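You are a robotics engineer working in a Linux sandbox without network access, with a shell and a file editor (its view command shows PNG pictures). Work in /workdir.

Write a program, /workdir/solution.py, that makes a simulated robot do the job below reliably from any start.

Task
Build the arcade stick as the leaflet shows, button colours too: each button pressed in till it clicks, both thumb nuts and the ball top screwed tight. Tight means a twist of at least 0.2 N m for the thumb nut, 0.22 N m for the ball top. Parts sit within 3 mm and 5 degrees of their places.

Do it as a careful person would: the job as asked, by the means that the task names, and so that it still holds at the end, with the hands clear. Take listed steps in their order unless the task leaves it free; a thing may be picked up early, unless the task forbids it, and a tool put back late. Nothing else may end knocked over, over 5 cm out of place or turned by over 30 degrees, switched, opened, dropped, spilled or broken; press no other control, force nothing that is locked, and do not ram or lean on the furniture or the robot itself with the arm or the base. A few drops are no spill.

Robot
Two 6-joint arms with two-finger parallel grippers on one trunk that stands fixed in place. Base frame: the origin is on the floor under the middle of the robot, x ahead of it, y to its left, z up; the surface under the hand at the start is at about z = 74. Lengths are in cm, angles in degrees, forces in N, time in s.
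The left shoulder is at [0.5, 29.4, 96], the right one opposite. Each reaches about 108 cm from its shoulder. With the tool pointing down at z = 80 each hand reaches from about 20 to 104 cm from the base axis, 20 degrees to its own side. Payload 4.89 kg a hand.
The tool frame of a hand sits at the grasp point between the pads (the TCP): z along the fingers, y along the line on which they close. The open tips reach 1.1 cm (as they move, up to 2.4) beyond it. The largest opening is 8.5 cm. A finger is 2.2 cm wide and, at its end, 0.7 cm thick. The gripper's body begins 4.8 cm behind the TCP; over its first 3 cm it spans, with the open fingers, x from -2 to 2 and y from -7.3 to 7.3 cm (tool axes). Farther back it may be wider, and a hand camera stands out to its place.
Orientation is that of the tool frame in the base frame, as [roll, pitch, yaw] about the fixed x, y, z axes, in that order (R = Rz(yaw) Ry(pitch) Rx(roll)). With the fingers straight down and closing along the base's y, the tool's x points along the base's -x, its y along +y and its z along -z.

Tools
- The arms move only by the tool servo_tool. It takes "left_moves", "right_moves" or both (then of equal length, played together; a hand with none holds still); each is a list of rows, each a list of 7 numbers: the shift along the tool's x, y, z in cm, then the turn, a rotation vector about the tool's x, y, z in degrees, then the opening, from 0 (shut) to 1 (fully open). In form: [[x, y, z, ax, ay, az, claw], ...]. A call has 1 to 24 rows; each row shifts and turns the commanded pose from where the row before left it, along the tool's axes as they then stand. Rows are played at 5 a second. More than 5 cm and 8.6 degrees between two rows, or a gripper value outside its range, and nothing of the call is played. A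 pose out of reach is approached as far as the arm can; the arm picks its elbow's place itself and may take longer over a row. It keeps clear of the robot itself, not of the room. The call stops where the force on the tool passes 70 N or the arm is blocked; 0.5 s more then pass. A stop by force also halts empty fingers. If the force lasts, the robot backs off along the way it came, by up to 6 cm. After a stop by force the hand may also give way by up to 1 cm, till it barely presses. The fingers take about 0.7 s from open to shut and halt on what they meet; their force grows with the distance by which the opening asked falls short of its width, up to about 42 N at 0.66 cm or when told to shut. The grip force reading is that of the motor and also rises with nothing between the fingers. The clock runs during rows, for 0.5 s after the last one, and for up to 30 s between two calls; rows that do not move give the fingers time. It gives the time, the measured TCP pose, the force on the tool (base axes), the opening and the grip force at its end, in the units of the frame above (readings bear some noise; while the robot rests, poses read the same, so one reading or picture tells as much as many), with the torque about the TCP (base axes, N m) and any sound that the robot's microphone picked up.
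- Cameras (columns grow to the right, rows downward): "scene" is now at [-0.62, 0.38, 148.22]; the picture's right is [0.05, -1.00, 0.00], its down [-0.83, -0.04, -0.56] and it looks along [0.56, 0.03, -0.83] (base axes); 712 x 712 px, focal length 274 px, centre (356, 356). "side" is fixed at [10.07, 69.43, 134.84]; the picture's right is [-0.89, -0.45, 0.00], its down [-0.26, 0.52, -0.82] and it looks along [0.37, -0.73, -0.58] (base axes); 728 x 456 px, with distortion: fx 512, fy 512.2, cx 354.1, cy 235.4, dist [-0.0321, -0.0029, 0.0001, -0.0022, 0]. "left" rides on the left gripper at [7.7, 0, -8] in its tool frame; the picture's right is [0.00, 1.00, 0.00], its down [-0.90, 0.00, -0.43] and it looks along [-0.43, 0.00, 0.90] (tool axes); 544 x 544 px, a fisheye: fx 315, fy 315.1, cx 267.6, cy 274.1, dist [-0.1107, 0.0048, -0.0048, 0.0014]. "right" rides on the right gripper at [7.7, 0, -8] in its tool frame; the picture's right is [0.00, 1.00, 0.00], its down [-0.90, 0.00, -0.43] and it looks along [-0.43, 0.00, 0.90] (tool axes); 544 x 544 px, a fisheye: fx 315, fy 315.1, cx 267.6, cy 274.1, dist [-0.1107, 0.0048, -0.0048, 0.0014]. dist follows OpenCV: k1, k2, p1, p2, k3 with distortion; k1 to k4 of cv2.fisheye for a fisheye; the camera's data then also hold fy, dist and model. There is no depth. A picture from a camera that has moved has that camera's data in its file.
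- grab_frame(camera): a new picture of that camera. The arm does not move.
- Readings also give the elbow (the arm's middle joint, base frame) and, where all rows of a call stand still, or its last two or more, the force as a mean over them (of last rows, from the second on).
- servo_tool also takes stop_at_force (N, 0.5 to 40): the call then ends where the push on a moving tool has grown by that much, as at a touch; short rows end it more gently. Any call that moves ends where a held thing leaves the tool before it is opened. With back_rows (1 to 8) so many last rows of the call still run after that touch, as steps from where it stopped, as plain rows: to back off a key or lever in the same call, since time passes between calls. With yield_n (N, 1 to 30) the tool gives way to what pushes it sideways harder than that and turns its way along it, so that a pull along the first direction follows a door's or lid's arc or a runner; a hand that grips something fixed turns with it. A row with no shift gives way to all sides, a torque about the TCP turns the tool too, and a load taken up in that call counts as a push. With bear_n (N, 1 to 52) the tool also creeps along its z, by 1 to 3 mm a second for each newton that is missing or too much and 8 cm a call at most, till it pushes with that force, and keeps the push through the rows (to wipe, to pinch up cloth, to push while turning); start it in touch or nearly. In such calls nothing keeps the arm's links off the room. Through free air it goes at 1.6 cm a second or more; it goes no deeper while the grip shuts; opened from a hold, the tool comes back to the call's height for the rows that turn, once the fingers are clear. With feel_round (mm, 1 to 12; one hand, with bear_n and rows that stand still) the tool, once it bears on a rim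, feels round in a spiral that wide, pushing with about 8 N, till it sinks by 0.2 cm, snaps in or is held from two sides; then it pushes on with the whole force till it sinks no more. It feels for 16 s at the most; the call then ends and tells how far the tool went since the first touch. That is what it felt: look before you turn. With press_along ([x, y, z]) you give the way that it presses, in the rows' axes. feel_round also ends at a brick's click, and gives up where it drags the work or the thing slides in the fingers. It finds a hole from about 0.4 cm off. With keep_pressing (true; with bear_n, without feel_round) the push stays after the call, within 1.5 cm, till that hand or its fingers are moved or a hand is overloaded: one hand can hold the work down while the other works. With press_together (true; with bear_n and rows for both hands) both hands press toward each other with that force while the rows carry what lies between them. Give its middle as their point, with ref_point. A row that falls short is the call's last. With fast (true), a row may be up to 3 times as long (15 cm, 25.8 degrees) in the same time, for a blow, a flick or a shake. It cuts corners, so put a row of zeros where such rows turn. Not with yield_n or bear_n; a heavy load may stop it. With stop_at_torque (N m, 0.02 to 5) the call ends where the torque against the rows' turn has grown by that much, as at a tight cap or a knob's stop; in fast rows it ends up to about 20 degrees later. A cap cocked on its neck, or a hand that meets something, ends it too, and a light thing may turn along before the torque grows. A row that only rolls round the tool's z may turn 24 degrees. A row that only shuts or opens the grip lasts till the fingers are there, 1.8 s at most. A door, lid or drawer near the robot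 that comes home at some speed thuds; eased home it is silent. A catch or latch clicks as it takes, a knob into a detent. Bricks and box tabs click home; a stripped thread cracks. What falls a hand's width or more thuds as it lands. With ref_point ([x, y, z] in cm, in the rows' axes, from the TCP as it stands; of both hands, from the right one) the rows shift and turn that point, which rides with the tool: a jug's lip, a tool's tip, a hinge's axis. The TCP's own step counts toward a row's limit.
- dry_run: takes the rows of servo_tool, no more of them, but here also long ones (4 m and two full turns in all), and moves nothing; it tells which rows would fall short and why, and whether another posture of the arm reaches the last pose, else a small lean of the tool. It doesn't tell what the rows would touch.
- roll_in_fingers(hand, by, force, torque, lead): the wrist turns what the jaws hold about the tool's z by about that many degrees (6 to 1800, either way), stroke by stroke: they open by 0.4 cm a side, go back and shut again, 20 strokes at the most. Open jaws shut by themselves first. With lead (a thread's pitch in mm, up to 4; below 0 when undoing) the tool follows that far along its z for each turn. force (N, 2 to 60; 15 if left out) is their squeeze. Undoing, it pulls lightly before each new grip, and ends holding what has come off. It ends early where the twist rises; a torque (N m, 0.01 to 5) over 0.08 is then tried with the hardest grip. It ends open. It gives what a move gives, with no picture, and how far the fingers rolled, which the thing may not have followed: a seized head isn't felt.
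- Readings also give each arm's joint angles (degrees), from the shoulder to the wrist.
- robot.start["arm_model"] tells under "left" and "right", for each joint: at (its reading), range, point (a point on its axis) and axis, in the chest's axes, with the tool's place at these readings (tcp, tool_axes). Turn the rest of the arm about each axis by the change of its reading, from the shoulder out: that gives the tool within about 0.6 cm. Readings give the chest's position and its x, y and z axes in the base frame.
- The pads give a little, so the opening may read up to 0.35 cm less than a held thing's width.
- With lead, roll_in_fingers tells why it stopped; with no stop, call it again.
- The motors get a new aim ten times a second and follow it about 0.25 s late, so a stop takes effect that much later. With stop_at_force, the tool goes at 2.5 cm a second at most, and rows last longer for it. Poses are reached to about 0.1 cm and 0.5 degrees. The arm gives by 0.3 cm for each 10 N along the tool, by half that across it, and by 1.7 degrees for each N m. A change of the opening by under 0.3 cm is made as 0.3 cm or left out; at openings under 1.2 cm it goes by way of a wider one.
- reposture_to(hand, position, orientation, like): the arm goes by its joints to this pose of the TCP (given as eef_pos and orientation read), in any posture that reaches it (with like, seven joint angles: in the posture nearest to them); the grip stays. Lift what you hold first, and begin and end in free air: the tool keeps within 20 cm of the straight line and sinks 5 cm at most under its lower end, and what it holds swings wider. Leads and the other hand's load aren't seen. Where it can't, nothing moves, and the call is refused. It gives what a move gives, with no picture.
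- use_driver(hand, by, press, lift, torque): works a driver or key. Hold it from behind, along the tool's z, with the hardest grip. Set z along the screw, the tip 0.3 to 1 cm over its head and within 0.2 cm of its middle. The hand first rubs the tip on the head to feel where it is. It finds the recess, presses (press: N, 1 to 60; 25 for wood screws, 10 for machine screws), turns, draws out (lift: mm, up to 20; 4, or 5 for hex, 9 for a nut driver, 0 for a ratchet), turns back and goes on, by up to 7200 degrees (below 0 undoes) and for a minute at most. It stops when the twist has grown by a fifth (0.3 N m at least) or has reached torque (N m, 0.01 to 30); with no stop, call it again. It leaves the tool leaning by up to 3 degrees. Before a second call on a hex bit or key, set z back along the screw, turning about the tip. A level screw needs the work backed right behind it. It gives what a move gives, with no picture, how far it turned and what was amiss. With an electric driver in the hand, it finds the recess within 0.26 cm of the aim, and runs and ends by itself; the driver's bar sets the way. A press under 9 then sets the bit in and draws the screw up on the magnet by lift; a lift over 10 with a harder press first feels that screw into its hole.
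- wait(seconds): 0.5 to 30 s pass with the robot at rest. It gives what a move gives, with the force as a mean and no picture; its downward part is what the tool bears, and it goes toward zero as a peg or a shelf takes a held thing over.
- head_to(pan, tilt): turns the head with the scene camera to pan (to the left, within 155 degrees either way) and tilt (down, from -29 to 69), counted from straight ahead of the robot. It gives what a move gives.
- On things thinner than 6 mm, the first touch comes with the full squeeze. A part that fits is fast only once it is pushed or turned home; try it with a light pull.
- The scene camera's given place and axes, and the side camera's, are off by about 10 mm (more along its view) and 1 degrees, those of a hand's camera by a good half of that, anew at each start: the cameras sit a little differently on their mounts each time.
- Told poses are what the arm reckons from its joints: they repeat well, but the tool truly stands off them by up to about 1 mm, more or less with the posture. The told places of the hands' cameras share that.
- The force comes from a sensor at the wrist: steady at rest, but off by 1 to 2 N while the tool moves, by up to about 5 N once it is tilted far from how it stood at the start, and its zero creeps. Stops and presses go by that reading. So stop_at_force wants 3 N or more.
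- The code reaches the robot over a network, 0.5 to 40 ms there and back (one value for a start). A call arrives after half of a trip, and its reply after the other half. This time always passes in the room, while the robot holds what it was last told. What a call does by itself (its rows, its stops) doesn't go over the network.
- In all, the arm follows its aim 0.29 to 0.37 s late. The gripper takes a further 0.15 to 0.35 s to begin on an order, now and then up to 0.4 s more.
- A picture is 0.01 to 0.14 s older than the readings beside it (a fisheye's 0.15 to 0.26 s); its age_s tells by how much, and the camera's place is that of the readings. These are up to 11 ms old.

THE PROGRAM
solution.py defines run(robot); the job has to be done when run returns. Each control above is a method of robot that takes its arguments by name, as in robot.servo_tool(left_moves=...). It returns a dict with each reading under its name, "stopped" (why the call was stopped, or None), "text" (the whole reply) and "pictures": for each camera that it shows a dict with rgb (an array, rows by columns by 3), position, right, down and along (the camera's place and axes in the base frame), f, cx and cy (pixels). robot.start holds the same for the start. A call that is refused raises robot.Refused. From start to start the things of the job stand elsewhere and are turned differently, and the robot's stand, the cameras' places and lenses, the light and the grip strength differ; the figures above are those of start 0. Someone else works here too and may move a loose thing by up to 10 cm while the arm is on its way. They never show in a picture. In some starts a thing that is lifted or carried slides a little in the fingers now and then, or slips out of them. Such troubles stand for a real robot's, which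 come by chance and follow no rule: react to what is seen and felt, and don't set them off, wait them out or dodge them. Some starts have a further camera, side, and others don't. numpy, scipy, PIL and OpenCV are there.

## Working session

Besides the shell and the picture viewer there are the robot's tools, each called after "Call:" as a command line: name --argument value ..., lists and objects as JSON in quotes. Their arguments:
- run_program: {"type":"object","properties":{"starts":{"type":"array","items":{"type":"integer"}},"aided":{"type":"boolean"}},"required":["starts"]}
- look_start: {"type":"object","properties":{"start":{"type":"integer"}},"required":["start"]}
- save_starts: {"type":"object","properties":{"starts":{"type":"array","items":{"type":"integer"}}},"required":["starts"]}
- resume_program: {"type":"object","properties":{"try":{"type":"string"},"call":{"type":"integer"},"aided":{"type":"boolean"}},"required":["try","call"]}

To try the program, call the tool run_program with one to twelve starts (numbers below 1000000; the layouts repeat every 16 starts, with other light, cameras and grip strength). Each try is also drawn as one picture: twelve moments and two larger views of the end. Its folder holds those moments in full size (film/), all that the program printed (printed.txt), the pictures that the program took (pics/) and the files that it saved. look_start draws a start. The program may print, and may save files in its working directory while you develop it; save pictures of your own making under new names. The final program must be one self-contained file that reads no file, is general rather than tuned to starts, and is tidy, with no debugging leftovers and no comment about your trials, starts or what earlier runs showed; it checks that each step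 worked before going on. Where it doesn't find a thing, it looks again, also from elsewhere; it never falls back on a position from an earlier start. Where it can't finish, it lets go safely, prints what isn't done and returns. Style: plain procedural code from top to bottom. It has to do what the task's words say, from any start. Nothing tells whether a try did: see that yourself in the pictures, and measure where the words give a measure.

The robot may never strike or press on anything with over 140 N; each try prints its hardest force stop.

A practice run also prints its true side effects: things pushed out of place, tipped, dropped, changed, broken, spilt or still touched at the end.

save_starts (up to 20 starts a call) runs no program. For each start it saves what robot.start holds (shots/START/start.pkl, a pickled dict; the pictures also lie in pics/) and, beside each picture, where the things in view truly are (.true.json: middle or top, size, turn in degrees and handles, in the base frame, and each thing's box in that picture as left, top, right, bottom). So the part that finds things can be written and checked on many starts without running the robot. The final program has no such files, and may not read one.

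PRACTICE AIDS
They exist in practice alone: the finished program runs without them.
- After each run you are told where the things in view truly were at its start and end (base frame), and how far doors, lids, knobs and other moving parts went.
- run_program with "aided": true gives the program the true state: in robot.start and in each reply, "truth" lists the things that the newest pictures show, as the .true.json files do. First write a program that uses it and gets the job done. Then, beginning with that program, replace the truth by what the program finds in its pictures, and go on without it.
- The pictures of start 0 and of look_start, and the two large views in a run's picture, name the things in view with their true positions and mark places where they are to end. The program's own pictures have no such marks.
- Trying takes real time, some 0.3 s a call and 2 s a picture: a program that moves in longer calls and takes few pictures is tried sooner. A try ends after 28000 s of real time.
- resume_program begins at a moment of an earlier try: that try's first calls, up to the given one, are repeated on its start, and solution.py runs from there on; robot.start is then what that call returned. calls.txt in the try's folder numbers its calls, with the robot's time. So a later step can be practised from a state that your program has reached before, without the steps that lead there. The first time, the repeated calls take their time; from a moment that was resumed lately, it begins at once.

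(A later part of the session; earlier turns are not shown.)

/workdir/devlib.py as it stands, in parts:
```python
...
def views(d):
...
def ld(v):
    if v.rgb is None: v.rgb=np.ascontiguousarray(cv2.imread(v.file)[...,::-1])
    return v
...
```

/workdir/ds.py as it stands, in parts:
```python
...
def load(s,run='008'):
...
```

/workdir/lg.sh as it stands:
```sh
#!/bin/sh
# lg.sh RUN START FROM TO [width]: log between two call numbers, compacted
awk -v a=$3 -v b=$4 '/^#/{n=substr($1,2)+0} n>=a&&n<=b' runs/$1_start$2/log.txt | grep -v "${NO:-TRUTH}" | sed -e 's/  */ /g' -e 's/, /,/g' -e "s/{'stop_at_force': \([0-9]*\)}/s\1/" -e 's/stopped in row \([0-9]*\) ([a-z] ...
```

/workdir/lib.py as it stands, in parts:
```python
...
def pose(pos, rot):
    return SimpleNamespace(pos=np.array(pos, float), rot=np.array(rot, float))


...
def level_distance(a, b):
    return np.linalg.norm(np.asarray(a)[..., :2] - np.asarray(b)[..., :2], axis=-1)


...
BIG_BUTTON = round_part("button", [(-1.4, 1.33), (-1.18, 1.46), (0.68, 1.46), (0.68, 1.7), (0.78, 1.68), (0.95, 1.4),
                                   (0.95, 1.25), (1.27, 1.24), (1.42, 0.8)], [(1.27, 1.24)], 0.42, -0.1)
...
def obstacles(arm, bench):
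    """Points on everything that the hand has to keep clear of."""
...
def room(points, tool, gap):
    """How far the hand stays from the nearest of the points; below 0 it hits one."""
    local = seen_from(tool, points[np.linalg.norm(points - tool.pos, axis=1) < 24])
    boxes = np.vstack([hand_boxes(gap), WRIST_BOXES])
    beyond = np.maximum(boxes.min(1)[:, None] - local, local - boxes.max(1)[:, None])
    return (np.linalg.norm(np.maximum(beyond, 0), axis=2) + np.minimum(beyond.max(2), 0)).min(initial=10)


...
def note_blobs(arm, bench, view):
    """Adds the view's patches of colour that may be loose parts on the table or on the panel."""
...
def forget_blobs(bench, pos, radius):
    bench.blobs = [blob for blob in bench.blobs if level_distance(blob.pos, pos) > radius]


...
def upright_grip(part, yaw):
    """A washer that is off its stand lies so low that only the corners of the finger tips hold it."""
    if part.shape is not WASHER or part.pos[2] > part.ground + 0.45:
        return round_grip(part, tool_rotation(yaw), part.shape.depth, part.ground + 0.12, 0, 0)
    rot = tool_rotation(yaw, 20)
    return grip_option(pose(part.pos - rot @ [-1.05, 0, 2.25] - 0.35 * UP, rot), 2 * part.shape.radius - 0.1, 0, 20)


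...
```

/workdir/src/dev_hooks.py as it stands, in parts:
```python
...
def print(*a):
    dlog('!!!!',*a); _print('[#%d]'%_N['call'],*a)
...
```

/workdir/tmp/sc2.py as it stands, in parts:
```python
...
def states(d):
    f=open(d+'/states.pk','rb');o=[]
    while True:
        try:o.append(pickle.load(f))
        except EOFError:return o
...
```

```bash
cd /workdir && NO=XX ./lg.sh 032 170 125 215 220 | grep -v dry | cut -c1-420
```

```text
#125 159 R feel_down<touch_height<calibrate s3 [44.67,9.95,82.08] y-159 g 0.0 19.2 TOUCH12
 = touch_height <calibrate 79.66 off -0.12
#126 161 R move<calibrate<take_over [44.7,9.95,89.3] y-159 g 0.0 19.5 
 = calibrate <take_over [45.96,10.01,79.69] rv[-0.1,0.0,-90.4] mount [-0.27,-0.23,-0.31,-0.76,0.38,-0.26] 2.2s
#128 163 R move<travel<survey [33.09,24.09,93.28] y179 g 8.51 0.0 
#129 pic 34 survey<take_over
#131 165 R move<travel<survey [32.84,5.05,93.25] y179 Tz -0.02 g 8.51 0.0 
#132 pic 35 survey<take_over
#134 167 R move<travel<survey [32.77,-15.8,93.29] y179 g 8.51 0.0 
#135 pic 36 survey<take_over
#137 169 R move<travel<survey [56.77,-18.06,93.33] y179 g 8.51 0.0 
#138 pic 37 survey<take_over
#140 171 R move<travel<survey [57.91,5.92,93.28] y179 g 8.51 0.2 
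#141 pic 38 survey<take_over
 = find_leaflet <survey [[21.0,12.5,-5.3],[-24.6,31.5,21.9]]
#141 STEP mount_nut [(-10.8,-6.3)]
#143 175 R move<travel<look_closely [27.79,-4.07,86.59] y-172 g 8.51 0.0 
#144 pic 39 look_closely<find_round<fetch_round
#145 177 R move<travel<look_closely [27.69,-4.05,86.61] y-102 g 8.51 0.1 
#146 pic 40 look_closely<find_round<fetch_round
 = recognise <find_round want yellow near [27.7 -4.2]: yellow thumb nut [27.78,-4.15,75.19] rv[-0.0,0.0,0.0] sup 0.82 n155 tilt 0 2.2s
 = choose_grip <fetch_round [27.78,-4.15,77.42] rv[61.6,-169.1,-0.0] gap 4.0 room 1.18 cost 0.0 1.0s
#149 183 R move<travel<grasp [27.74,-4.17,85.6] y-139 g 4.0 0.1 
#150 187 R feel_down<grasp<fetch_round s5 [27.78,-4.19,77.42] y-139 g 4.0 0.0 
 TRUTH thumb nut [33.6,-9.6,75.3] y-125 t0
#151 188 R set_gap<grasp<fetch_round [27.78,-4.19,77.42] y-139 g 0.0 20.3 
!!!! thumb nut: the fingers did not shut on the thumb nut
#152 189 R set_gap<release<recover [27.78,-4.19,77.43] y-139 g 0.79 0.1 
#153 191 R move<release<recover [27.79,-4.17,86.6] y-139 g 0.79 0.2 
#153 STEP mount_nut [(-10.8,-6.3)]
#155 192 R move<travel<look_closely [27.8,-4.16,86.6] y-172 Tz -0.02 g 8.48 0.0 
#156 pic 41 look_closely<find_round<fetch_round
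#157 195 R move<travel<look_closely [27.8,-4.16,86.61] y-102 g 8.48 0.1 
#158 pic 42 look_closely<find_round<fetch_round
 = recognise <find_round want yellow near [27.8 -4.2]: None 2.2s
#160 199 R move<travel<look_closely [22.41,-4.93,86.59] y-98 g 8.48 0.1 
#161 pic 43 look_closely<find_round<fetch_round
#162 201 R move<travel<look_closely [22.55,-4.8,86.62] y-167 g 8.48 0.0 
#163 pic 44 look_closely<find_round<fetch_round
 = recognise <find_round want yellow near [22.2 -4.9]: yellow thumb nut [22.41,-4.72,74.89] rv[4.0,-12.3,-0.0] sup 0.66 n124 tilt 13 2.1s
 = choose_grip <stand_up [21.96,-4.86,77.62] rv[43.7,163.1,10.4] gap 4.0 room 0.18 cost 0.7 2.0s
#178 208 R move<travel<grasp [22.01,-4.87,85.48] [170.3,8.4,149.0] g 4.0 0.1 
#179 212 R feel_down<grasp<stand_up s5 [21.99,-4.88,77.7] [170.4,8.4,149.1] g 4.0 0.0 
#180 213 R set_gap<grasp<stand_up [21.99,-4.84,77.75] [170.4,8.4,149.1] Tz -0.04 g 0.0 19.8 stopped in row 1 (right hand): the held thing left the tool; the commanded pose is now the measured one
 TRUTH thumb nut [22.2,-5.9,74.8] y-141 t12
!!!! thumb nut: the fingers did not shut on the thumb nut
#181 214 R set_gap<release<recover [21.96,-4.84,77.75] [170.4,8.4,149.1] Tz -0.03 g 0.79 0.1 
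 TRUTH thumb nut [21.9,-6.5,74.9] y-144 t23
#182 216 R move<release<recover [21.97,-4.88,86.55] [170.4,8.4,149.1] Tz -0.08 g 0.79 0.1 
 TRUTH thumb nut [21.8,-6.8,74.7] y-142 t0
#182 STEP mount_nut [(-10.8,-6.3)]
#184 218 R move<travel<look_closely [22.42,-4.73,86.61] y-167 g 8.51 0.0 
#185 pic 45 look_closely<find_round<fetch_round
#186 220 R move<travel<look_closely [22.49,-4.71,86.61] y-97 g 8.51 0.0 
#187 pic 46 look_closely<find_round<fetch_round
 = recognise <find_round want yellow near [21.6 -7. ]: yellow thumb nut [21.8,-6.82,74.61] rv[-0.0,0.0,0.0] sup 0.75 n142 tilt 0 2.4s
 = choose_grip <stand_up [21.8,-6.82,77.09] rv[155.9,-90.0,-0.0] gap 4.0 room 1.46 cost 0.3 2.0s
#193 227 R move<travel<grasp [21.77,-6.74,85.59] y-60 g 3.96 0.0 
#194 231 R feel_down<grasp<stand_up s5 [21.73,-6.75,77.19] y-60 g 3.96 0.1 
#195 232 R set_gap<grasp<stand_up [21.73,-6.75,77.21] y-60 g 2.56 25.5 
 TRUTH thumb nut [21.8,-6.9,74.7] y-141 t1
 = work_spot <stand_up (array([30.0048118 ,18.10986645,74.59076092]),np.float64(89.64607292198936)) 2.2s
#207 239 R move<travel<carry [29.93,18.18,79.41] y-90 Tz 0.02 g 2.56 25.7 
 TRUTH thumb nut [29.9,18.1,76.9] y-172 t0
#208 242 R feel_down<put_down<stand_up s3 [29.92,18.23,77.81] y-90 Tz 0.02 g 2.56 26.1 TOUCH11
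 TRUTH thumb nut [29.9,18.1,75.3] y-171 t0
#209 243 R set_gap<release<put_down [29.92,18.23,77.81] y-90 Tz 0.02 g 3.96 0.0 
#210 244 R move<release<put_down [29.91,18.17,86.6] y-90 g 3.96 0.1 
#212 246 R move<travel<look_closely [30.01,18.19,86.6] y-88 g 8.51 0.1 
#213 pic 47 look_closely<find_round<fetch_round
#214 248 R move<travel<look_closely [29.92,18.08,86.58] y-158 g 8.51 0.0 
#215 pic 48 look_closely<find_round<fetch_round
 = recognise <find_round want yellow near [29.8 18.1]: yellow thumb nut [29.91,18.16,75.17] rv[-0.0,0.0,0.0] sup 0.82 n156 tilt 0 1.7s
 = choose_grip <fetch_round [29.91,18.16,77.42] rv[90.0,-155.9,-0.0] gap 4.0 room 1.34 cost 0.0
```

```bash
cd /workdir && ./lg.sh 032 164 50 90 220 | grep -v dry; cat devlib.py | head -60
```

```text
#50 63 L move<release<mount_in_case [55.4,12.51,86.57] [179.9,-0.7,179.6] Tz -0.02 g 6.27 0.0 
#51 65 L move<mount_in_case [55.43,12.49,87.06] [179.9,-0.7,179.6] g 8.47 0.1 
#52 pic 14 mount_in_case
 = fit_flat <see_case case [55.91,5.11,79.24] rv[-0.0,0.0,-89.7] sup 0.82 n167 d[0.06,0.06,-0.04]
 = fit_flat <mount_in_case lever unit [55.44,12.56,78.34] rv[-0.5,0.2,-179.8] sup 0.96 n104 d[0.07,-0.05,-0.06]
#52 STEP mount_in_case ['encoder board']
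 = find_fallen <fetch_flat encoder board None
#54 67 L move<travel<find_in_view [39.87,2.48,87.53] y-179 g 8.47 0.1 
#55 pic 15 find_in_view<fetch_flat<mount_in_case
 = find_flat <find_in_view encoder board [39.91,3.54,74.7] rv[-0.2,-0.1,-90.1] sup 0.95 n170
#57 68 L move<travel<look_closely [39.87,3.57,86.55] y-178 g 8.47 0.0 
#58 pic 16 look_closely<fetch_flat<mount_in_case
#59 71 L move<travel<look_closely [39.99,3.43,86.56] y111 Tz 0.02 g 8.47 0.0 
#60 pic 17 look_closely<fetch_flat<mount_in_case
 = fit_flat <fetch_flat encoder board [39.9,3.59,74.78] rv[-0.1,1.3,-89.6] sup 0.90 n290 d[-0.01,0.05,0.08]
 = choose_grip <fetch_flat [39.9,3.59,77.09] rv[126.9,127.7,0.0] gap 5.0 room 1.12 cost 0.0
#62 73 L move<travel<grasp [39.85,3.66,85.57] y90 g 5.02 0.0 
#63 77 L feel_down<grasp<fetch_flat s5 [39.86,3.66,77.09] y90 Tz 0.02 g 5.02 0.1 
#64 79 L set_gap<grasp<fetch_flat [39.87,3.66,77.11] y90 g 3.61 39.7 
#65 83 L move<travel<carry [55.84,1.09,80.52] y90 g 3.61 39.7 
#66 pic 18 mount_in_case
 = fit_flat <see_case case [55.89,5.11,79.21] rv[0.0,0.0,-89.7] sup 0.76 n63 d[0.04,0.06,-0.07]
 = fit_held <see_held_flat [55.74,1.05,78.15] rv[0.0,1.0,-89.3] sup 0.82 n128 d[-0.13,0.03,-0.04]
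#67 84 L move<mount_in_case [56.03,1.22,80.3] [179.3,0.4,90.0] Tz 0.03 g 3.61 40.1 
#68 pic 19 mount_in_case
 = fit_flat <see_case case [55.82,5.06,79.26] rv[0.0,0.0,-89.7] sup 0.30 n24 d[-0.03,0.0,-0.02]
 = find_flat <see_case case None
!!!! encoder board: the case is not where it was
#69 88 L move<travel<carry [39.84,3.7,78.57] y90 Tz 0.04 g 3.61 39.5 
#70 91 L feel_down<put_down<recover s3 [39.83,3.7,77.12] y90 F [-0.4,0.2,2.0] Tz 0.02 g 3.61 39.6 TOUCH10
#71 92 L set_gap<release<put_down [39.83,3.71,77.11] y90 Tz 0.03 g 4.98 0.1 
#72 93 L move<release<put_down [39.85,3.7,86.56] y90 g 4.98 0.0 
#72 STEP mount_in_case ['encoder board']
#74 95 L move<travel<look_closely [39.65,3.65,86.57] y111 g 8.51 0.0 
#75 pic 20 look_closely<find_fallen<fetch_flat
#76 98 L move<travel<look_closely [39.75,3.58,86.57] y-178 Tz -0.02 g 8.51 0.1 
#77 pic 21 look_closely<find_fallen<fetch_flat
 = find_fallen <fetch_flat encoder board [39.74,3.6,74.73] rv[0.1,0.8,-89.0] sup 0.88 n284 1.4s
#79 100 L move<travel<look_closely [39.75,3.69,86.58] y-178 g 8.51 0.1 
#80 pic 22 look_closely<fetch_flat<mount_in_case
#81 103 L move<travel<look_closely [39.77,3.57,86.56] y111 g 8.51 0.0 
#82 pic 23 look_closely<fetch_flat<mount_in_case
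 = fit_flat <fetch_flat encoder board [39.73,3.61,74.76] rv[0.1,1.0,-89.0] sup 0.88 n284 d[-0.01,0.01,0.03]
 = choose_grip <fetch_flat [39.73,3.61,77.06] rv[126.2,128.4,0.0] gap 5.0 room 1.20 cost 0.0
#84 105 L move<travel<grasp [39.74,3.57,85.65] y90 Tz 0.02 g 5.05 0.1 
#85 109 L feel_down<grasp<fetch_flat s5 [39.74,3.57,76.97] y90 Tz 0.04 g 5.05 0.1 
#86 111 L set_gap<grasp<fetch_flat [39.74,3.58,76.99] y90 Tz 0.04 g 3.61 39.8 
#87 115 L move<travel<carry [55.89,1.06,80.37] y90 Tz 0.03 g 3.61 39.7 
#88 pic 24 mount_in_case
 = fit_flat <see_case case [55.85,5.08,79.23] rv[0.0,0.0,-89.7] sup 0.41 n34 d[-0.0,0.03,-0.05]
 = fit_held <see_held_flat [55.79,1.08,78.09] rv[0.7,0.7,-89.2] sup 0.85 n133 d[-0.1,-0.01,-0.04]
#89 116 L move<mount_in_case [55.96,1.1,80.16] [179.9,0.8,89.9] g 3.61 39.5 
#90 pic 25 mount_in_case
 = fit_flat <see_case case [55.82,5.08,79.26] rv[0.0,0.0,-89.7] sup 0.36 n29 d[-0.03,0.02,-0.02]
 = fit_held <see_held_flat [55.87,1.07,77.88] rv[-0.1,-0.1,-89.7] sup 0.86 n136 d[0.01,-0.01,-0.01]
import pickle,json,glob,os,numpy as np,cv2
from types import SimpleNamespace
def views(d):
    metas=[(f,json.load(open(f))) for f in sorted(glob.glob(d+'/pics/*.json')) if 'true' not in f and not os.path.basename(f).startswith('000') and ('left' in f or 'right' in f)]
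    out={};f=open(d+'/views.pk','rb');k=0
    while True:
        try: v=pickle.load(f)
        except EOFError: break
        for n in('told','tool'): v[n]=SimpleNamespace(**v[n])
        for j in range(k,len(metas)):
            if np.allclose(metas[j][1]['position'],v['told'].pos,atol=2e-3):
                v['file']=metas[j][0][:-4]+'png';k=j+1;break
        else: continue
        out[v['id']]=SimpleNamespace(**v)
    return out
def ld(v):
    if v.rgb is None: v.rgb=np.ascontiguousarray(cv2.imread(v.file)[...,::-1])
    return v
def save(n,im): cv2.imwrite(n,np.ascontiguousarray(im[...,::-1]) if im.ndim==3 else im)
def tile(ims,cols):
    ims=list(ims)
    while len(ims)%cols: ims.append(0*ims[0])
    return np.vstack([np.hstack(ims[i:i+cols]) for i in range(0,len(ims),cols)])
def label(im,t):
    im=np.ascontiguousarray(im);cv2.putText(im,str(t),(3,13),0,.45,(0,0,0),3);cv2.putText(im,str(t),(3,13),0,.45,(255,255,0));return im
def bright(im,g=.75): return (255*(im/255.)**g).astype(np.uint8)
if __name__=='__main__':
    import sys
    V=views(sys.argv[1]);cols=int(sys.argv[2]);sc=float(sys.argv[3]);b=list(map(int,sys.argv[4].split(',')))
    save('tmp/a.png',tile([label(cv2.resize(bright(ld(V[int(i)]).rgb[::-1,::-1][b[1]:b[3],b[0]:b[2]]),None,fx=sc,fy=sc,interpolation=cv2.INTER_CUBIC),i) for i in sys.argv[5:]],cols))
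```

```bash
cd /workdir && python3 devlib.py runs/032_start164 2 1.0 0,0,544,544 18 19 24 25; grep -h "see_case case" runs/02[789]_*/log.txt runs/032*/log.txt | sed 's/.*sup \([0-9.]*\) n\([0-9]*\).*/\1/' | sort -n | head -30 | tr '\n' ' '
```

```text
        = find_flat <see_case case None 0.2s 0.30 0.36 0.41 0.41 0.44 0.49 0.52 0.53 0.53 0.54 0.55 0.56 0.56 0.58 0.59 0.60 0.61 0.61 0.62 0.62 0.62 0.62 0.63 0.64 0.64 0.65 0.65 0.66 0.66 
```

View /workdir/tmp/a.png

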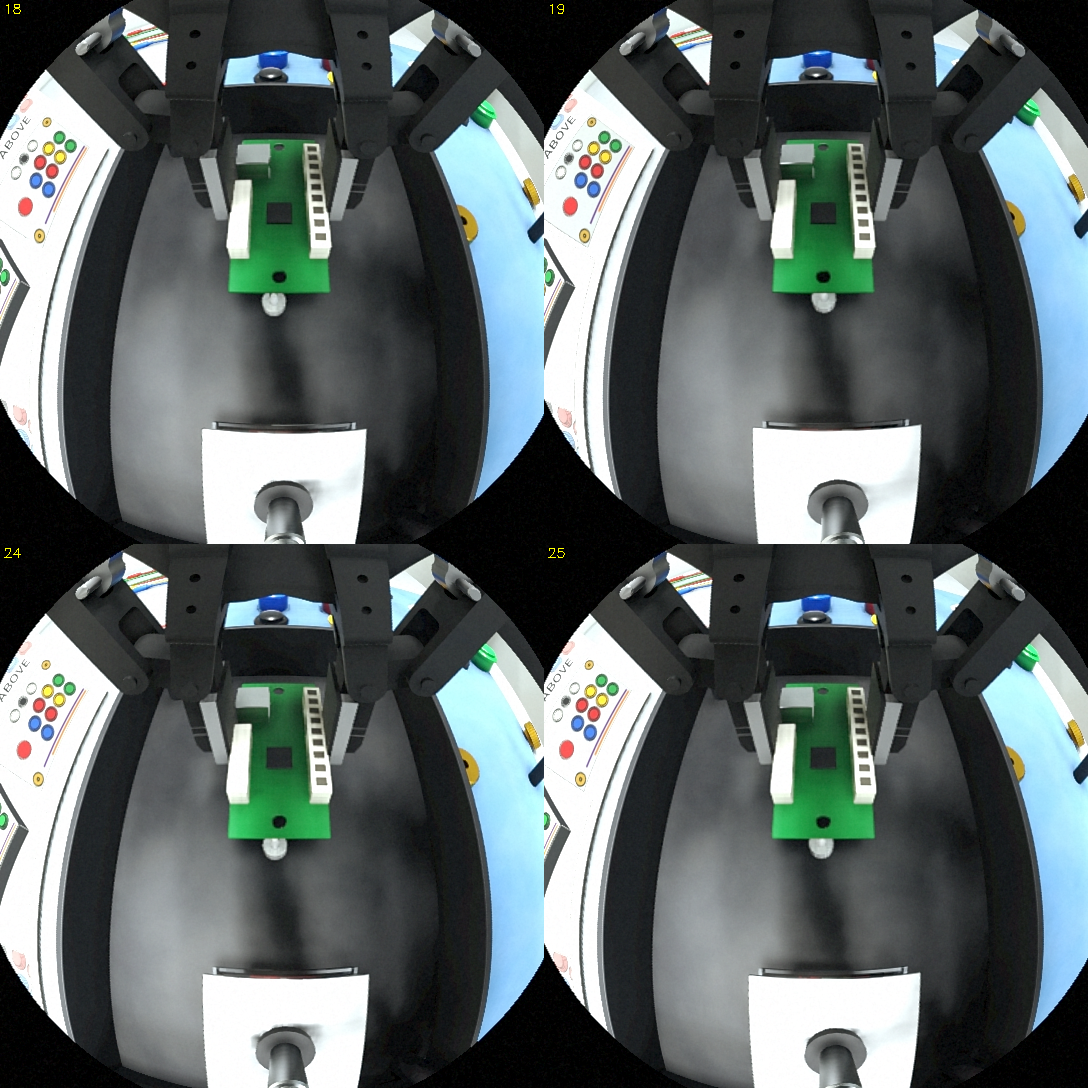

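```bash
cd /workdir && ls runs | sed 's/_start.*//' | uniq -c | tr '\n' ';'; echo; for d in runs/01[0-9]_* runs/02[0-9]_*; do if [ -f $d/log.txt ] && ! grep -q "INJECT\|inject" $d/log.txt; then n=$(grep -c "slipped" $d/log.txt); [ $n -gt 0 ] && [ $n -lt 4 ] && echo $d $(grep "slipped" $d/log.txt | sed 's/!!!! //; s/: the.*//' | tr '\n' ',') $(grep -c "is built" $d/log.txt); fi; done; cat tmp/plan3.py
```

```text
      1 002;      1 003;      1 004;      3 005;      1 006;      3 007;     12 008;      4 011;      8 012;      3 013;      1 014;     12 015;     12 016;     12 017;     12 018;      1 019;      1 020;      1 021;      1 022;      1 023;      1 024;      1 025;     12 026;     12 027;     12 028;     12 029;      1 030;      1 031;      8 032;
runs/013_start48 lever unit, 1
runs/015_start77 blue button, 1
runs/016_start86 thumb nut,thumb nut, 1
runs/017_start100 lever unit, 0
runs/017_start101 top panel, 0
runs/017_start102 top panel, 0
runs/017_start103 lever unit, 0
runs/017_start104 encoder board, 0
runs/017_start105 lever unit, 0
runs/017_start106 lever unit, 0
runs/017_start107 top panel, 0
runs/017_start96 lever unit, 0
runs/017_start97 top panel, 0
runs/017_start98 lever unit, 0
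runs/017_start99 top panel, 0
runs/018_start110 encoder board,thumb nut,white button, 0
runs/018_start112 encoder board,thumb nut,black button, 0
runs/018_start113 lever unit,thumb nut, 0
runs/018_start114 top panel, 0
runs/018_start115 top panel,thumb nut, 0
runs/018_start117 lever unit,black button, 0
runs/018_start118 encoder board, 0
runs/021_start119 dust washer, 1
runs/023_start116 dust washer, 1
runs/026_start122 thumb nut, 1
runs/026_start124 top panel, 1
runs/026_start129 thumb nut, 1
runs/027_start128 dust washer, 1
runs/028_start141 lever unit, 1
runs/029_start157 white button, 1
runs/029_start158 thumb nut, 0
def plan(rng):
    todo={'thumb nut':2,'small button':2,'button':4,'sleeve':1,'washer':1,'ball top':1}
    return todo,{'thumb nut':.5,'small button':.4,'button':.35,'sleeve':.7,'washer':.7,'ball top':.7}
```

```bash
cd /workdir && NO=XX ./lg.sh 032 170 255 300 330 | grep -v dry | grep -v "look_closely" 
```

```text
#255 465 R set_gap<dropping<move [51.95,-0.94,85.21] y179 g 0.0 18.7 
!!!! thumb nut: the thumb nut slipped out of the fingers
#256 466 R set_gap<release<recover [51.95,-0.94,85.21] y179 g 0.79 0.1 
#257 468 R move<release<recover [51.93,-0.93,89.15] y179 g 0.79 0.1 
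#257 STEP mount_nut [(10.8,6.3)]
#258 469 R move<grip_again<screw_on [51.94,-0.92,89.15] y179 g 4.0 0.0 
#259 473 R feel_down<grip_again<screw_on s5 [51.99,-1.0,82.55] y179 g 4.0 0.1 
#260 475 R set_gap<grip_again<screw_on [51.99,-0.81,82.58] y179 F [0.4,5.6,-0.2] g 0.56 24.3 
 TRUTH thumb nut [46.0,-3.7,75.5] y-151 t27
#261 477 R set_gap<release<grip_again [51.99,-0.81,82.59] y179 g 4.0 0.1 
#262 478 R move<release<grip_again [51.92,-0.98,86.64] y179 Tz -0.02 g 4.0 0.1 
 = recognise <find_round want yellow near [52. -0.9]: None 3.5s
 = recognise <find_round want yellow near [45.9 -3.9]: yellow thumb nut [45.89,-3.71,75.55] rv[21.0,19.9,-52.1] sup 0.68 n121 tilt 28 2.3s
 = choose_grip <stand_up [45.89,-3.71,77.26] rv[144.6,-107.2,0.0] gap 4.0 room -0.87 cost 0.0 1.0s
#274 498 R move<travel<grasp [45.81,-3.7,85.6] y-73 g 4.0 0.1 
#275 500 R feel_down<grasp<stand_up s5 [45.92,-3.65,81.96] y-73 g 4.0 0.5 TOUCH10
!!!! thumb nut: a finger met something beside the thumb nut
#276 501 R set_gap<release<recover [45.8,-3.69,81.95] y-73 Tz -0.02 g 4.72 0.2 
#277 502 R move<release<recover [45.81,-3.7,86.58] y-73 Tz -0.02 g 4.72 0.0 
#277 STEP mount_nut [(10.8,6.3)]
 = recognise <find_round want yellow near [45.8 -4. ]: yellow thumb nut [45.98,-3.65,75.57] rv[20.9,31.7,-102.9] sup 0.68 n121 tilt 33 2.1s
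 = choose_grip <stand_up [45.98,-3.65,77.29] rv[131.1,-123.4,0.0] gap 4.0 room -0.84 cost 0.0
#284 513 R move<travel<grasp [46.01,-3.62,85.58] y-86 Tz -0.02 g 3.96 0.0 
#285 516 R feel_down<grasp<stand_up s5 [46.0,-3.61,81.95] y-86 g 3.96 0.2 TOUCH9
!!!! thumb nut: a finger met something beside the thumb nut
#286 517 R set_gap<release<recover [46.0,-3.62,81.95] y-86 g 4.64 0.0 
 TRUTH thumb nut [46.0,-3.7,75.5] y-150 t27
#287 518 R move<release<recover [45.99,-3.63,86.58] y-86 Tz -0.02 g 4.64 0.0 
#287 STEP mount_nut [(10.8,6.3)]
 = recognise <find_round want yellow near [45.9 -3.9]: yellow thumb nut [45.94,-3.71,75.48] rv[22.3,18.2,-52.5] sup 0.68 n121 tilt 28 1.4s
 = choose_grip <stand_up [45.94,-3.71,77.26] rv[140.3,-112.8,0.0] gap 4.0 room -0.87 cost 0.0 1.0s
#294 528 R move<travel<grasp [45.9,-3.77,85.55] y-77 g 4.0 0.0 
#295 531 R feel_down<grasp<stand_up s5 [45.92,-3.76,81.94] y-77 g 4.0 0.2 TOUCH9
!!!! thumb nut: a finger met something beside the thumb nut
#296 532 R set_gap<release<recover [45.92,-3.76,81.93] y-77 g 4.68 0.2 
#297 533 R move<release<recover [45.89,-3.73,86.61] y-77 g 4.68 0.0 
!!!! Not done: thumb nut
#297 STEP mount_button ['white',(-3.0,5.7)]
```

```bash
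cd /workdir && for s in 163 164 165 168 173 174 176; do echo "== $s"; grep -v dry runs/032_start$s/log.txt | grep -B8 "a finger met" | grep -E "recognise|choose_grip|TOUCH|changed by|met" | sed -e 's/  */ /g' -e 's/, /,/g' -e 's/stopped in row.*//' -e "s/{'stop_at_force': \([0-9]*\)}/s\1/" | cut -c1-170 | awk '/recognise/{r=$0} /choose_grip/{c=$0} /feel_down/{f=$0} /met/{print r; print c; print f}' | head -12; done
```

```text
== 163
 = recognise <find_round want red near [43.7 3.1]: red button [43.63,3.02,80.37] rv[-8.3,15.9,1.5] sup 0.71 n114 tilt 18 2.5s
 = choose_grip <stand_up [44.21,3.33,82.45] rv[42.0,-156.9,5.8] gap 4.8 room -0.02 cost 0.1 0.4s
#480 980/1594 R feel_down<grasp<stand_up s5 [44.15,3.37,82.93] [179.4,-18.2,-149.9] F [-1.0,-0.2,0.9] Tz 0.06 g 4.8 0.3 
 = recognise <find_round want red near [43.7 3.2]: red button [43.65,3.03,80.35] rv[-8.6,16.2,1.5] sup 0.80 n128 tilt 18 2.7s
 = choose_grip <stand_up [44.24,3.35,82.45] rv[41.9,-156.5,6.1] gap 4.8 room -0.33 cost 0.1 0.3s
#496 1005/1630 R feel_down<grasp<stand_up s5 [44.27,3.38,82.94] [179.7,-18.2,-149.9] F [-0.2,-0.5,1.0] Tz 0.03 g 4.83 0.1 
 = recognise <find_round want red near [43.7 3.1]: red button [43.64,3.04,80.33] rv[-8.3,16.7,1.4] sup 0.77 n123 tilt 19 3.0s
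 = choose_grip <stand_up [44.25,3.35,82.47] rv[41.8,-156.2,5.5] gap 4.8 room -0.35 cost 0.1 0.5s
#512 1030/1669 R feel_down<grasp<stand_up s5 [44.24,3.31,82.92] [179.2,-18.6,-149.9] F [0.2,-0.7,1.4] Tz 0.02 g 4.83 0.0 
 = recognise <find_round want red near [47.1 24.3]: red ball top [46.99,24.29,76.3] rv[0.0,-0.0,0.0] sup 0.93 n82 tilt 0 1.4s
 = choose_grip <stand_up [46.99,24.29,77.95] rv[109.6,-142.8,-0.0] gap 4.9 room 0.77 cost 1.2 0.3s
#806 1481/2322 R feel_down<grasp<stand_up s5 [47.08,24.3,78.55] [-179.8,-0.2,-104.7] F [-1.5,-0.2,1.2] Tz -0.01 g 4.89 0.1 
== 164
 = recognise <find_round want red near [57.7 3.4]: red button [57.32,3.07,80.19] rv[-25.0,34.4,102.0] sup 0.74 n137 tilt 37 2.8s
 = choose_grip <stand_up [57.32,3.07,82.06] rv[128.3,126.2,0.0] gap 4.1 room 0.25 cost 0.2 0.3s
#548 1151/1833 R feel_down<grasp<stand_up s5 [57.3,3.02,84.7] [-179.8,-0.1,88.9] F [0.2,0.1,0.9] Tz 0.02 g 4.14 0.6 
 = recognise <find_round want red near [57.8 3.4]: red button [57.34,3.07,80.2] rv[-24.7,34.9,101.8] sup 0.73 n133 tilt 37 3.4s
 = choose_grip <stand_up [57.34,3.07,82.06] rv[129.2,125.3,0.0] gap 4.8 room -0.11 cost 0.2 0.3s
#564 1179/1868 R feel_down<grasp<stand_up s5 [57.35,3.05,84.61] [179.9,0.0,88.0] F [0.8,0.3,0.5] Tz 0.03 g 4.79 0.2 
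 = recognise <find_round want red near [57.7 3.3]: red button [57.34,3.04,80.25] rv[-28.8,29.2,80.6] sup 0.71 n131 tilt 38 2.1s
 = choose_grip <stand_up [57.34,3.04,82.06] rv[131.0,123.4,0.0] gap 4.8 room -0.41 cost 0.2 0.2s
#580 1206/1902 R feel_down<grasp<stand_up s5 [57.41,3.04,84.57] [-179.7,0.3,86.7] F [0.7,0.1,0.5] Tz 0.02 g 4.83 0.7 
== 165
== 168
 = recognise <find_round want yellow near [47.7 4. ]: yellow button [47.67,4.1,80.57] rv[16.9,42.5,-50.9] sup 0.81 n154 tilt 44 3.7s
 = choose_grip <stand_up [47.67,4.1,83.08] rv[164.1,-74.0,0.0] gap 4.8 room 0.50 cost 1.7 0.4s
#942 1627/2616 R feel_down<grasp<stand_up s5 [47.7,4.17,84.09] [179.9,0.0,-48.7] F [0.2,-0.1,-0.8] Tz -0.01 g 4.79 0.0 
 = recognise <find_round want green near [43.3 7.9]: green button [43.43,8.1,79.14] rv[0.0,-0.0,-0.0] sup 0.78 n128 tilt 0 2.7s
 = choose_grip <fetch_round [43.43,8.1,82.13] rv[127.3,-127.3,-0.0] gap 4.8 room -0.13 cost 0.6 0.5s
#1557 2541/4123 R feel_down<grasp<fetch_round s5 [43.41,8.15,82.66] [-179.8,-0.2,-90.0] F [-1.0,0.6,0.9] Tz -0.02 g 4.85 0.0 
 = recognise <find_round want green near [43.3 8. ]: green button [43.45,8.1,79.12] rv[0.0,-0.0,-0.0] sup 0.73 n119 tilt 0 1.9s
 = choose_grip <fetch_round [43.45,8.1,82.13] rv[46.6,-173.9,-0.0] gap 4.8 room -0.21 cost 0.6 0.5s
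#1574 2569/4152 R feel_down<grasp<fetch_round s5 [43.47,8.14,82.65] [-179.9,0.0,-150.0] F [-0.7,0.9,0.5] Tz -0.02 g 4.85 0.1 
 = recognise <find_round want black near [32.2 29.4]: black sleeve [32.66,30.15,75.04] rv[72.8,75.3,-64.8] sup 0.61 n81 tilt 97 1.9s
 = choose_grip <stand_up [32.69,29.16,76.74] rv[-112.2,108.9,30.1] gap 2.7 room 1.25 cost 0.2 0.3s
#1756 2839/4487 R feel_down<grasp<stand_up s5 [32.71,29.1,77.18] [-180.0,29.9,-88.1] F [-1.2,2.0,-1.1] Tz -0.02 g 2.69 0.1 stops so far: 2,the hardest at 70 N | 
== 173
== 174
 = recognise <find_round want blue near [41. -6.]: blue button [40.83,-6.08,75.96] rv[-0.0,-0.0,0.0] sup 0.62 n127 tilt 0 1.1s
 = choose_grip <fetch_round [40.83,-6.08,78.4] rv[31.3,-177.3,-0.0] gap 4.8 room -0.24 cost 0.0 1.6s
#502 1069/1741 R feel_down<grasp<fetch_round s5 [40.85,-6.14,79.56] [179.9,-0.2,-160.0] F [0.5,0.1,0.3] Tz 0.01 g 4.83 0.4 
 = recognise <find_round want blue near [41. -6.1]: blue button [40.86,-6.06,75.92] rv[-0.0,-0.0,0.0] sup 0.59 n120 tilt 0 1.2s
 = choose_grip <fetch_round [40.86,-6.06,78.4] rv[31.3,-177.3,-0.0] gap 4.8 room -0.33 cost 0.0 1.6s
#513 1085/1763 R feel_down<grasp<fetch_round s5 [40.81,-6.09,79.56] [-179.9,-0.2,-159.8] F [1.0,-0.6,1.7] Tz 0.0 g 4.83 0.0 
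 = recognise <find_round want yellow near [39.5 -2.6]: yellow button [39.41,-2.64,75.95] rv[-0.0,-0.0,0.0] sup 0.71 n143 tilt 0 2.3s
 = choose_grip <fetch_round [39.41,-2.64,78.4] rv[127.3,-127.3,-0.0] gap 4.1 room 0.07 cost 0.0 1.3s
#546 1135/1833 R feel_down<grasp<fetch_round s5 [39.38,-2.66,78.83] [179.9,0.1,-90.1] F [-0.2,-0.4,-0.4] Tz 0.01 g 4.08 0.0 
 = recognise <find_round want yellow near [39.5 -2.5]: yellow button [39.39,-2.64,76.0] rv[-0.0,-0.0,0.0] sup 0.70 n141 tilt 0 1.9s
 = choose_grip <fetch_round [39.39,-2.64,78.4] rv[115.7,-137.9,-0.0] gap 4.8 room -0.20 cost 0.0 1.5s
#557 1152/1861 R feel_down<grasp<fetch_round s5 [39.42,-2.62,81.17] [-179.9,0.0,-99.9] F [0.2,-0.2,0.7] Tz 0.01 g 4.79 0.5 
== 176
```

```bash
cd /workdir && grep -v dry runs/032_start174/log.txt | awk '/^#/{n=substr($1,2)+0} n>=484&&n<=548' | grep -E "pic|!!!!|dropping|TRUTH|calibrate" | cut -c1-200 | head -30; grep "= calibrate" runs/032_start174/log.txt
```

```text
#491     pic 102 look_closely<find_round<fetch_round
#493     pic 103 look_closely<find_round<fetch_round
#496     pic 104 look_closely<find_round<fetch_round
#498     pic 105 look_closely<find_round<fetch_round
!!!! blue button: a finger met something beside the button
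#507     pic 106 look_closely<find_round<fetch_round
#509     pic 107 look_closely<find_round<fetch_round
!!!! blue button: a finger met something beside the button
!!!! Not done: blue button
#518     pic 108 look_closely<find_round<fetch_round
#520     pic 109 look_closely<find_round<fetch_round
      TRUTH red [52.3, 7.9, 82.8] y-8 t0
#527     pic 110 line_up<mount_button
      TRUTH red [52.3, 7.9, 82.0] y-8 t0
      TRUTH red [52.3, 7.9, 80.4] y-8 t0
      TRUTH red [52.3, 8.0, 79.3] y-13 t0
      TRUTH red [52.3, 8.0, 79.2] y-13 t0
      TRUTH red [52.3, 8.0, 79.1] y-13 t0
#540     pic 111 look_closely<find_round<fetch_round
#542     pic 112 look_closely<find_round<fetch_round
!!!! yellow button: a finger met something beside the button
      TRUTH thumb nut [57.3, -0.8, 80.4] y-36 t0
      TRUTH encoder board [51.1, 6.0, 76.4] y-89 t0; thumb nut [57.4, -0.8, 80.4] y-36 t0; thumb nut [44.6, 20.7, 80.4] y81 t0; red [52.4, 8.0, 79.1] y-13 t0
        = calibrate <get_bearings [46.52, 35.57, 76.82] rv[0.1, 0.1, 0.2] mount [0.19, -0.46, -0.58, 0.1, -0.0, -0.18] 2.7s
        = calibrate <take_over [51.0, 10.05, 79.67] rv[-0.1, 0.1, -90.0] mount [-0.24, 0.07, 0.72, -0.37, 0.46, -0.83] 2.3s
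```

```bash
cd /workdir && python3 devlib.py runs/032_start174 2 1.0 60,130,484,480 104 105 111 112
```

```text
(no output)
```

View /workdir/tmp/a.png

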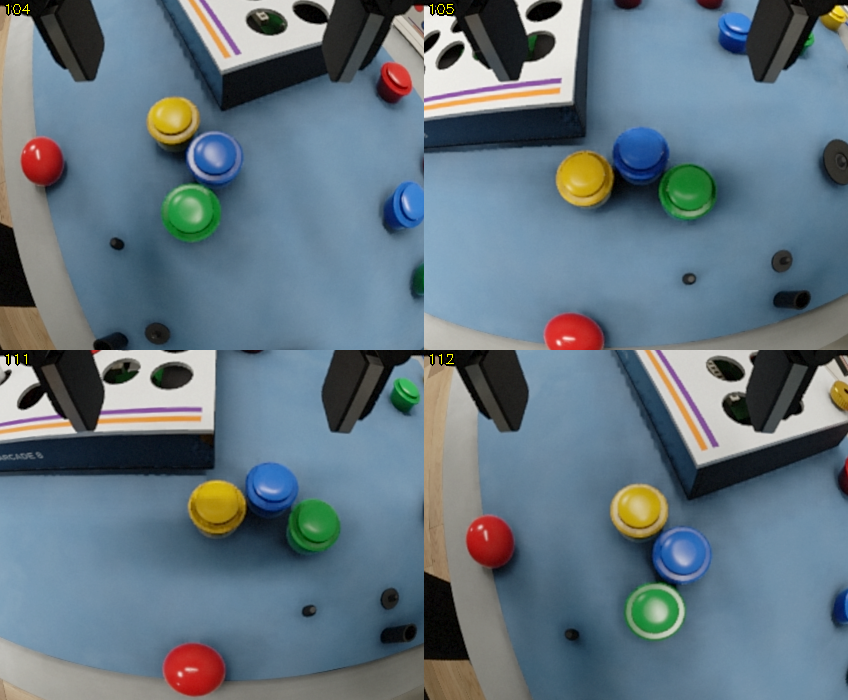

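```bash
cd /workdir && cat py; cat > tmp/hem.py <<'E'
import pickle,sys
from lib import *
from devlib import *
run=sys.argv[1];call=int(sys.argv[2]);ids=list(map(int,sys.argv[3].split(',')));pos=np.array(eval(sys.argv[4]))
V=views(run);f=open(run+'/states.pk','rb');S=[]
while True:
    try:S.append(pickle.load(f))
    except EOFError:break
s=[x for x in S if x['call']<=call][-1];bench=s['bench'];arm=SimpleNamespace(**s['arm'])
forget_blobs(bench,pos,7.5)
for i in ids: note_blobs(arm,bench,ld(V[i]))
for b in bench.blobs:
    if level_distance(b.pos,pos)<6: print(b.colour,b.pos[:2].round(1),round(b.radius,2),round(level_distance(b.pos,pos),1))
forget_blobs(bench,pos,2.2)
part=pose(pos,np.eye(3));part.shape=BIG_BUTTON;part.ground=arm.tray
P=obstacles(arm,bench)
print([(y,round(room(P,upright_grip(part,y),4.1),2)) for y in range(0,180,10)])
E
./py tmp/hem.py runs/032_start174 500 104,105 "[40.83,-6.08,75.96]"; grep -h TRUTH runs/032_start174/log.txt | head -1 | cut -c1-900; grep -n "blue \[" runs/032_start174/log.txt | head -5 | cut -c1-200
```

```text
#!/bin/sh
OMP_NUM_THREADS=1 PYTHONPATH=/workdir:$PYTHONPATH exec python3 "$@"
yellow [39.4 -2.2] 1.74 4.1
green [38.2 -8.6] 1.77 3.6
blue [41.1 -6. ] 1.51 0.2
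white [40.5 -5.6] 1.23 0.6
grey [39.4 -2.2] 1.89 4.1
black [38.8 -4.6] 0.59 2.5
yellow [39.6 -2.5] 1.76 3.8
green [38.4 -8.8] 1.74 3.6
blue [41.  -6.1] 1.79 0.1
grey [39.6 -2.5] 1.88 3.8
black [38.4 -6.2] 0.79 2.4
black [38.6 -4.6] 0.6 2.7
[(0, np.float64(-0.34)), (10, np.float64(-0.37)), (20, np.float64(-0.37)), (30, np.float64(-0.35)), (40, np.float64(-0.36)), (50, np.float64(-0.37)), (60, np.float64(-0.35)), (70, np.float64(-0.37)), (80, np.float64(-0.32)), (90, np.float64(-0.32)), (100, np.float64(-0.36)), (110, np.float64(-0.37)), (120, np.float64(-0.34)), (130, np.float64(-0.25)), (140, np.float64(-0.2)), (150, np.float64(-0.26)), (160, np.float64(-0.31)), (170, np.float64(-0.36))]
      TRUTH encoder board [35.0, 8.5, 75.2] y-90 t0; lever unit [35.0, 19.5, 78.6] y-90 t0; top panel [46.5, 35.5, 76.6] y0 t0; shaft sleeve [30.2, -14.8, 76.2] y129 t0; dust washer [39.2, -21.5, 75.7] y-90 t0; thumb nut [39.5, 8.7, 75.3] y-7 t0; thumb nut [28.0, 7.8, 75.1] y56 t43; ball top [29.5, -1.5, 76.3] y68 t0; blue [51.6, -15.0, 76.0] y-90 t0; blue [30.2, -24.5, 76.0] y125 t0; red [57.6, -6.0, 76.0] y2 t0; red [57.5, -14.1, 76.0] y12 t0; yellow [56.2, -29.3, 76.0] y-26 t0; yellow [39.4, -2.7, 76.0] y-34 t0; green [51.6, -21.5, 76.0] y-90 t0; green [38.2, -8.7, 76.0] y85 t0
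1:      TRUTH encoder board [35.0, 8.5, 75.2] y-90 t0; lever unit [35.0, 19.5, 78.6] y-90 t0; top panel [46.5, 35.5, 76.6] y0 t0; shaft sleeve [30.2, -14.8, 76.2] y129 t0; dust washer [39.2, -21.5, 75
630:      TRUTH blue [36.8, -13.3, 76.0] y123 t0
649:      TRUTH blue [36.9, -13.3, 76.0] y123 t1
651:      TRUTH blue [40.8, -6.1, 76.0] y105 t0
864:      TRUTH blue [47.0, 11.8, 82.8] y-110 t0
```

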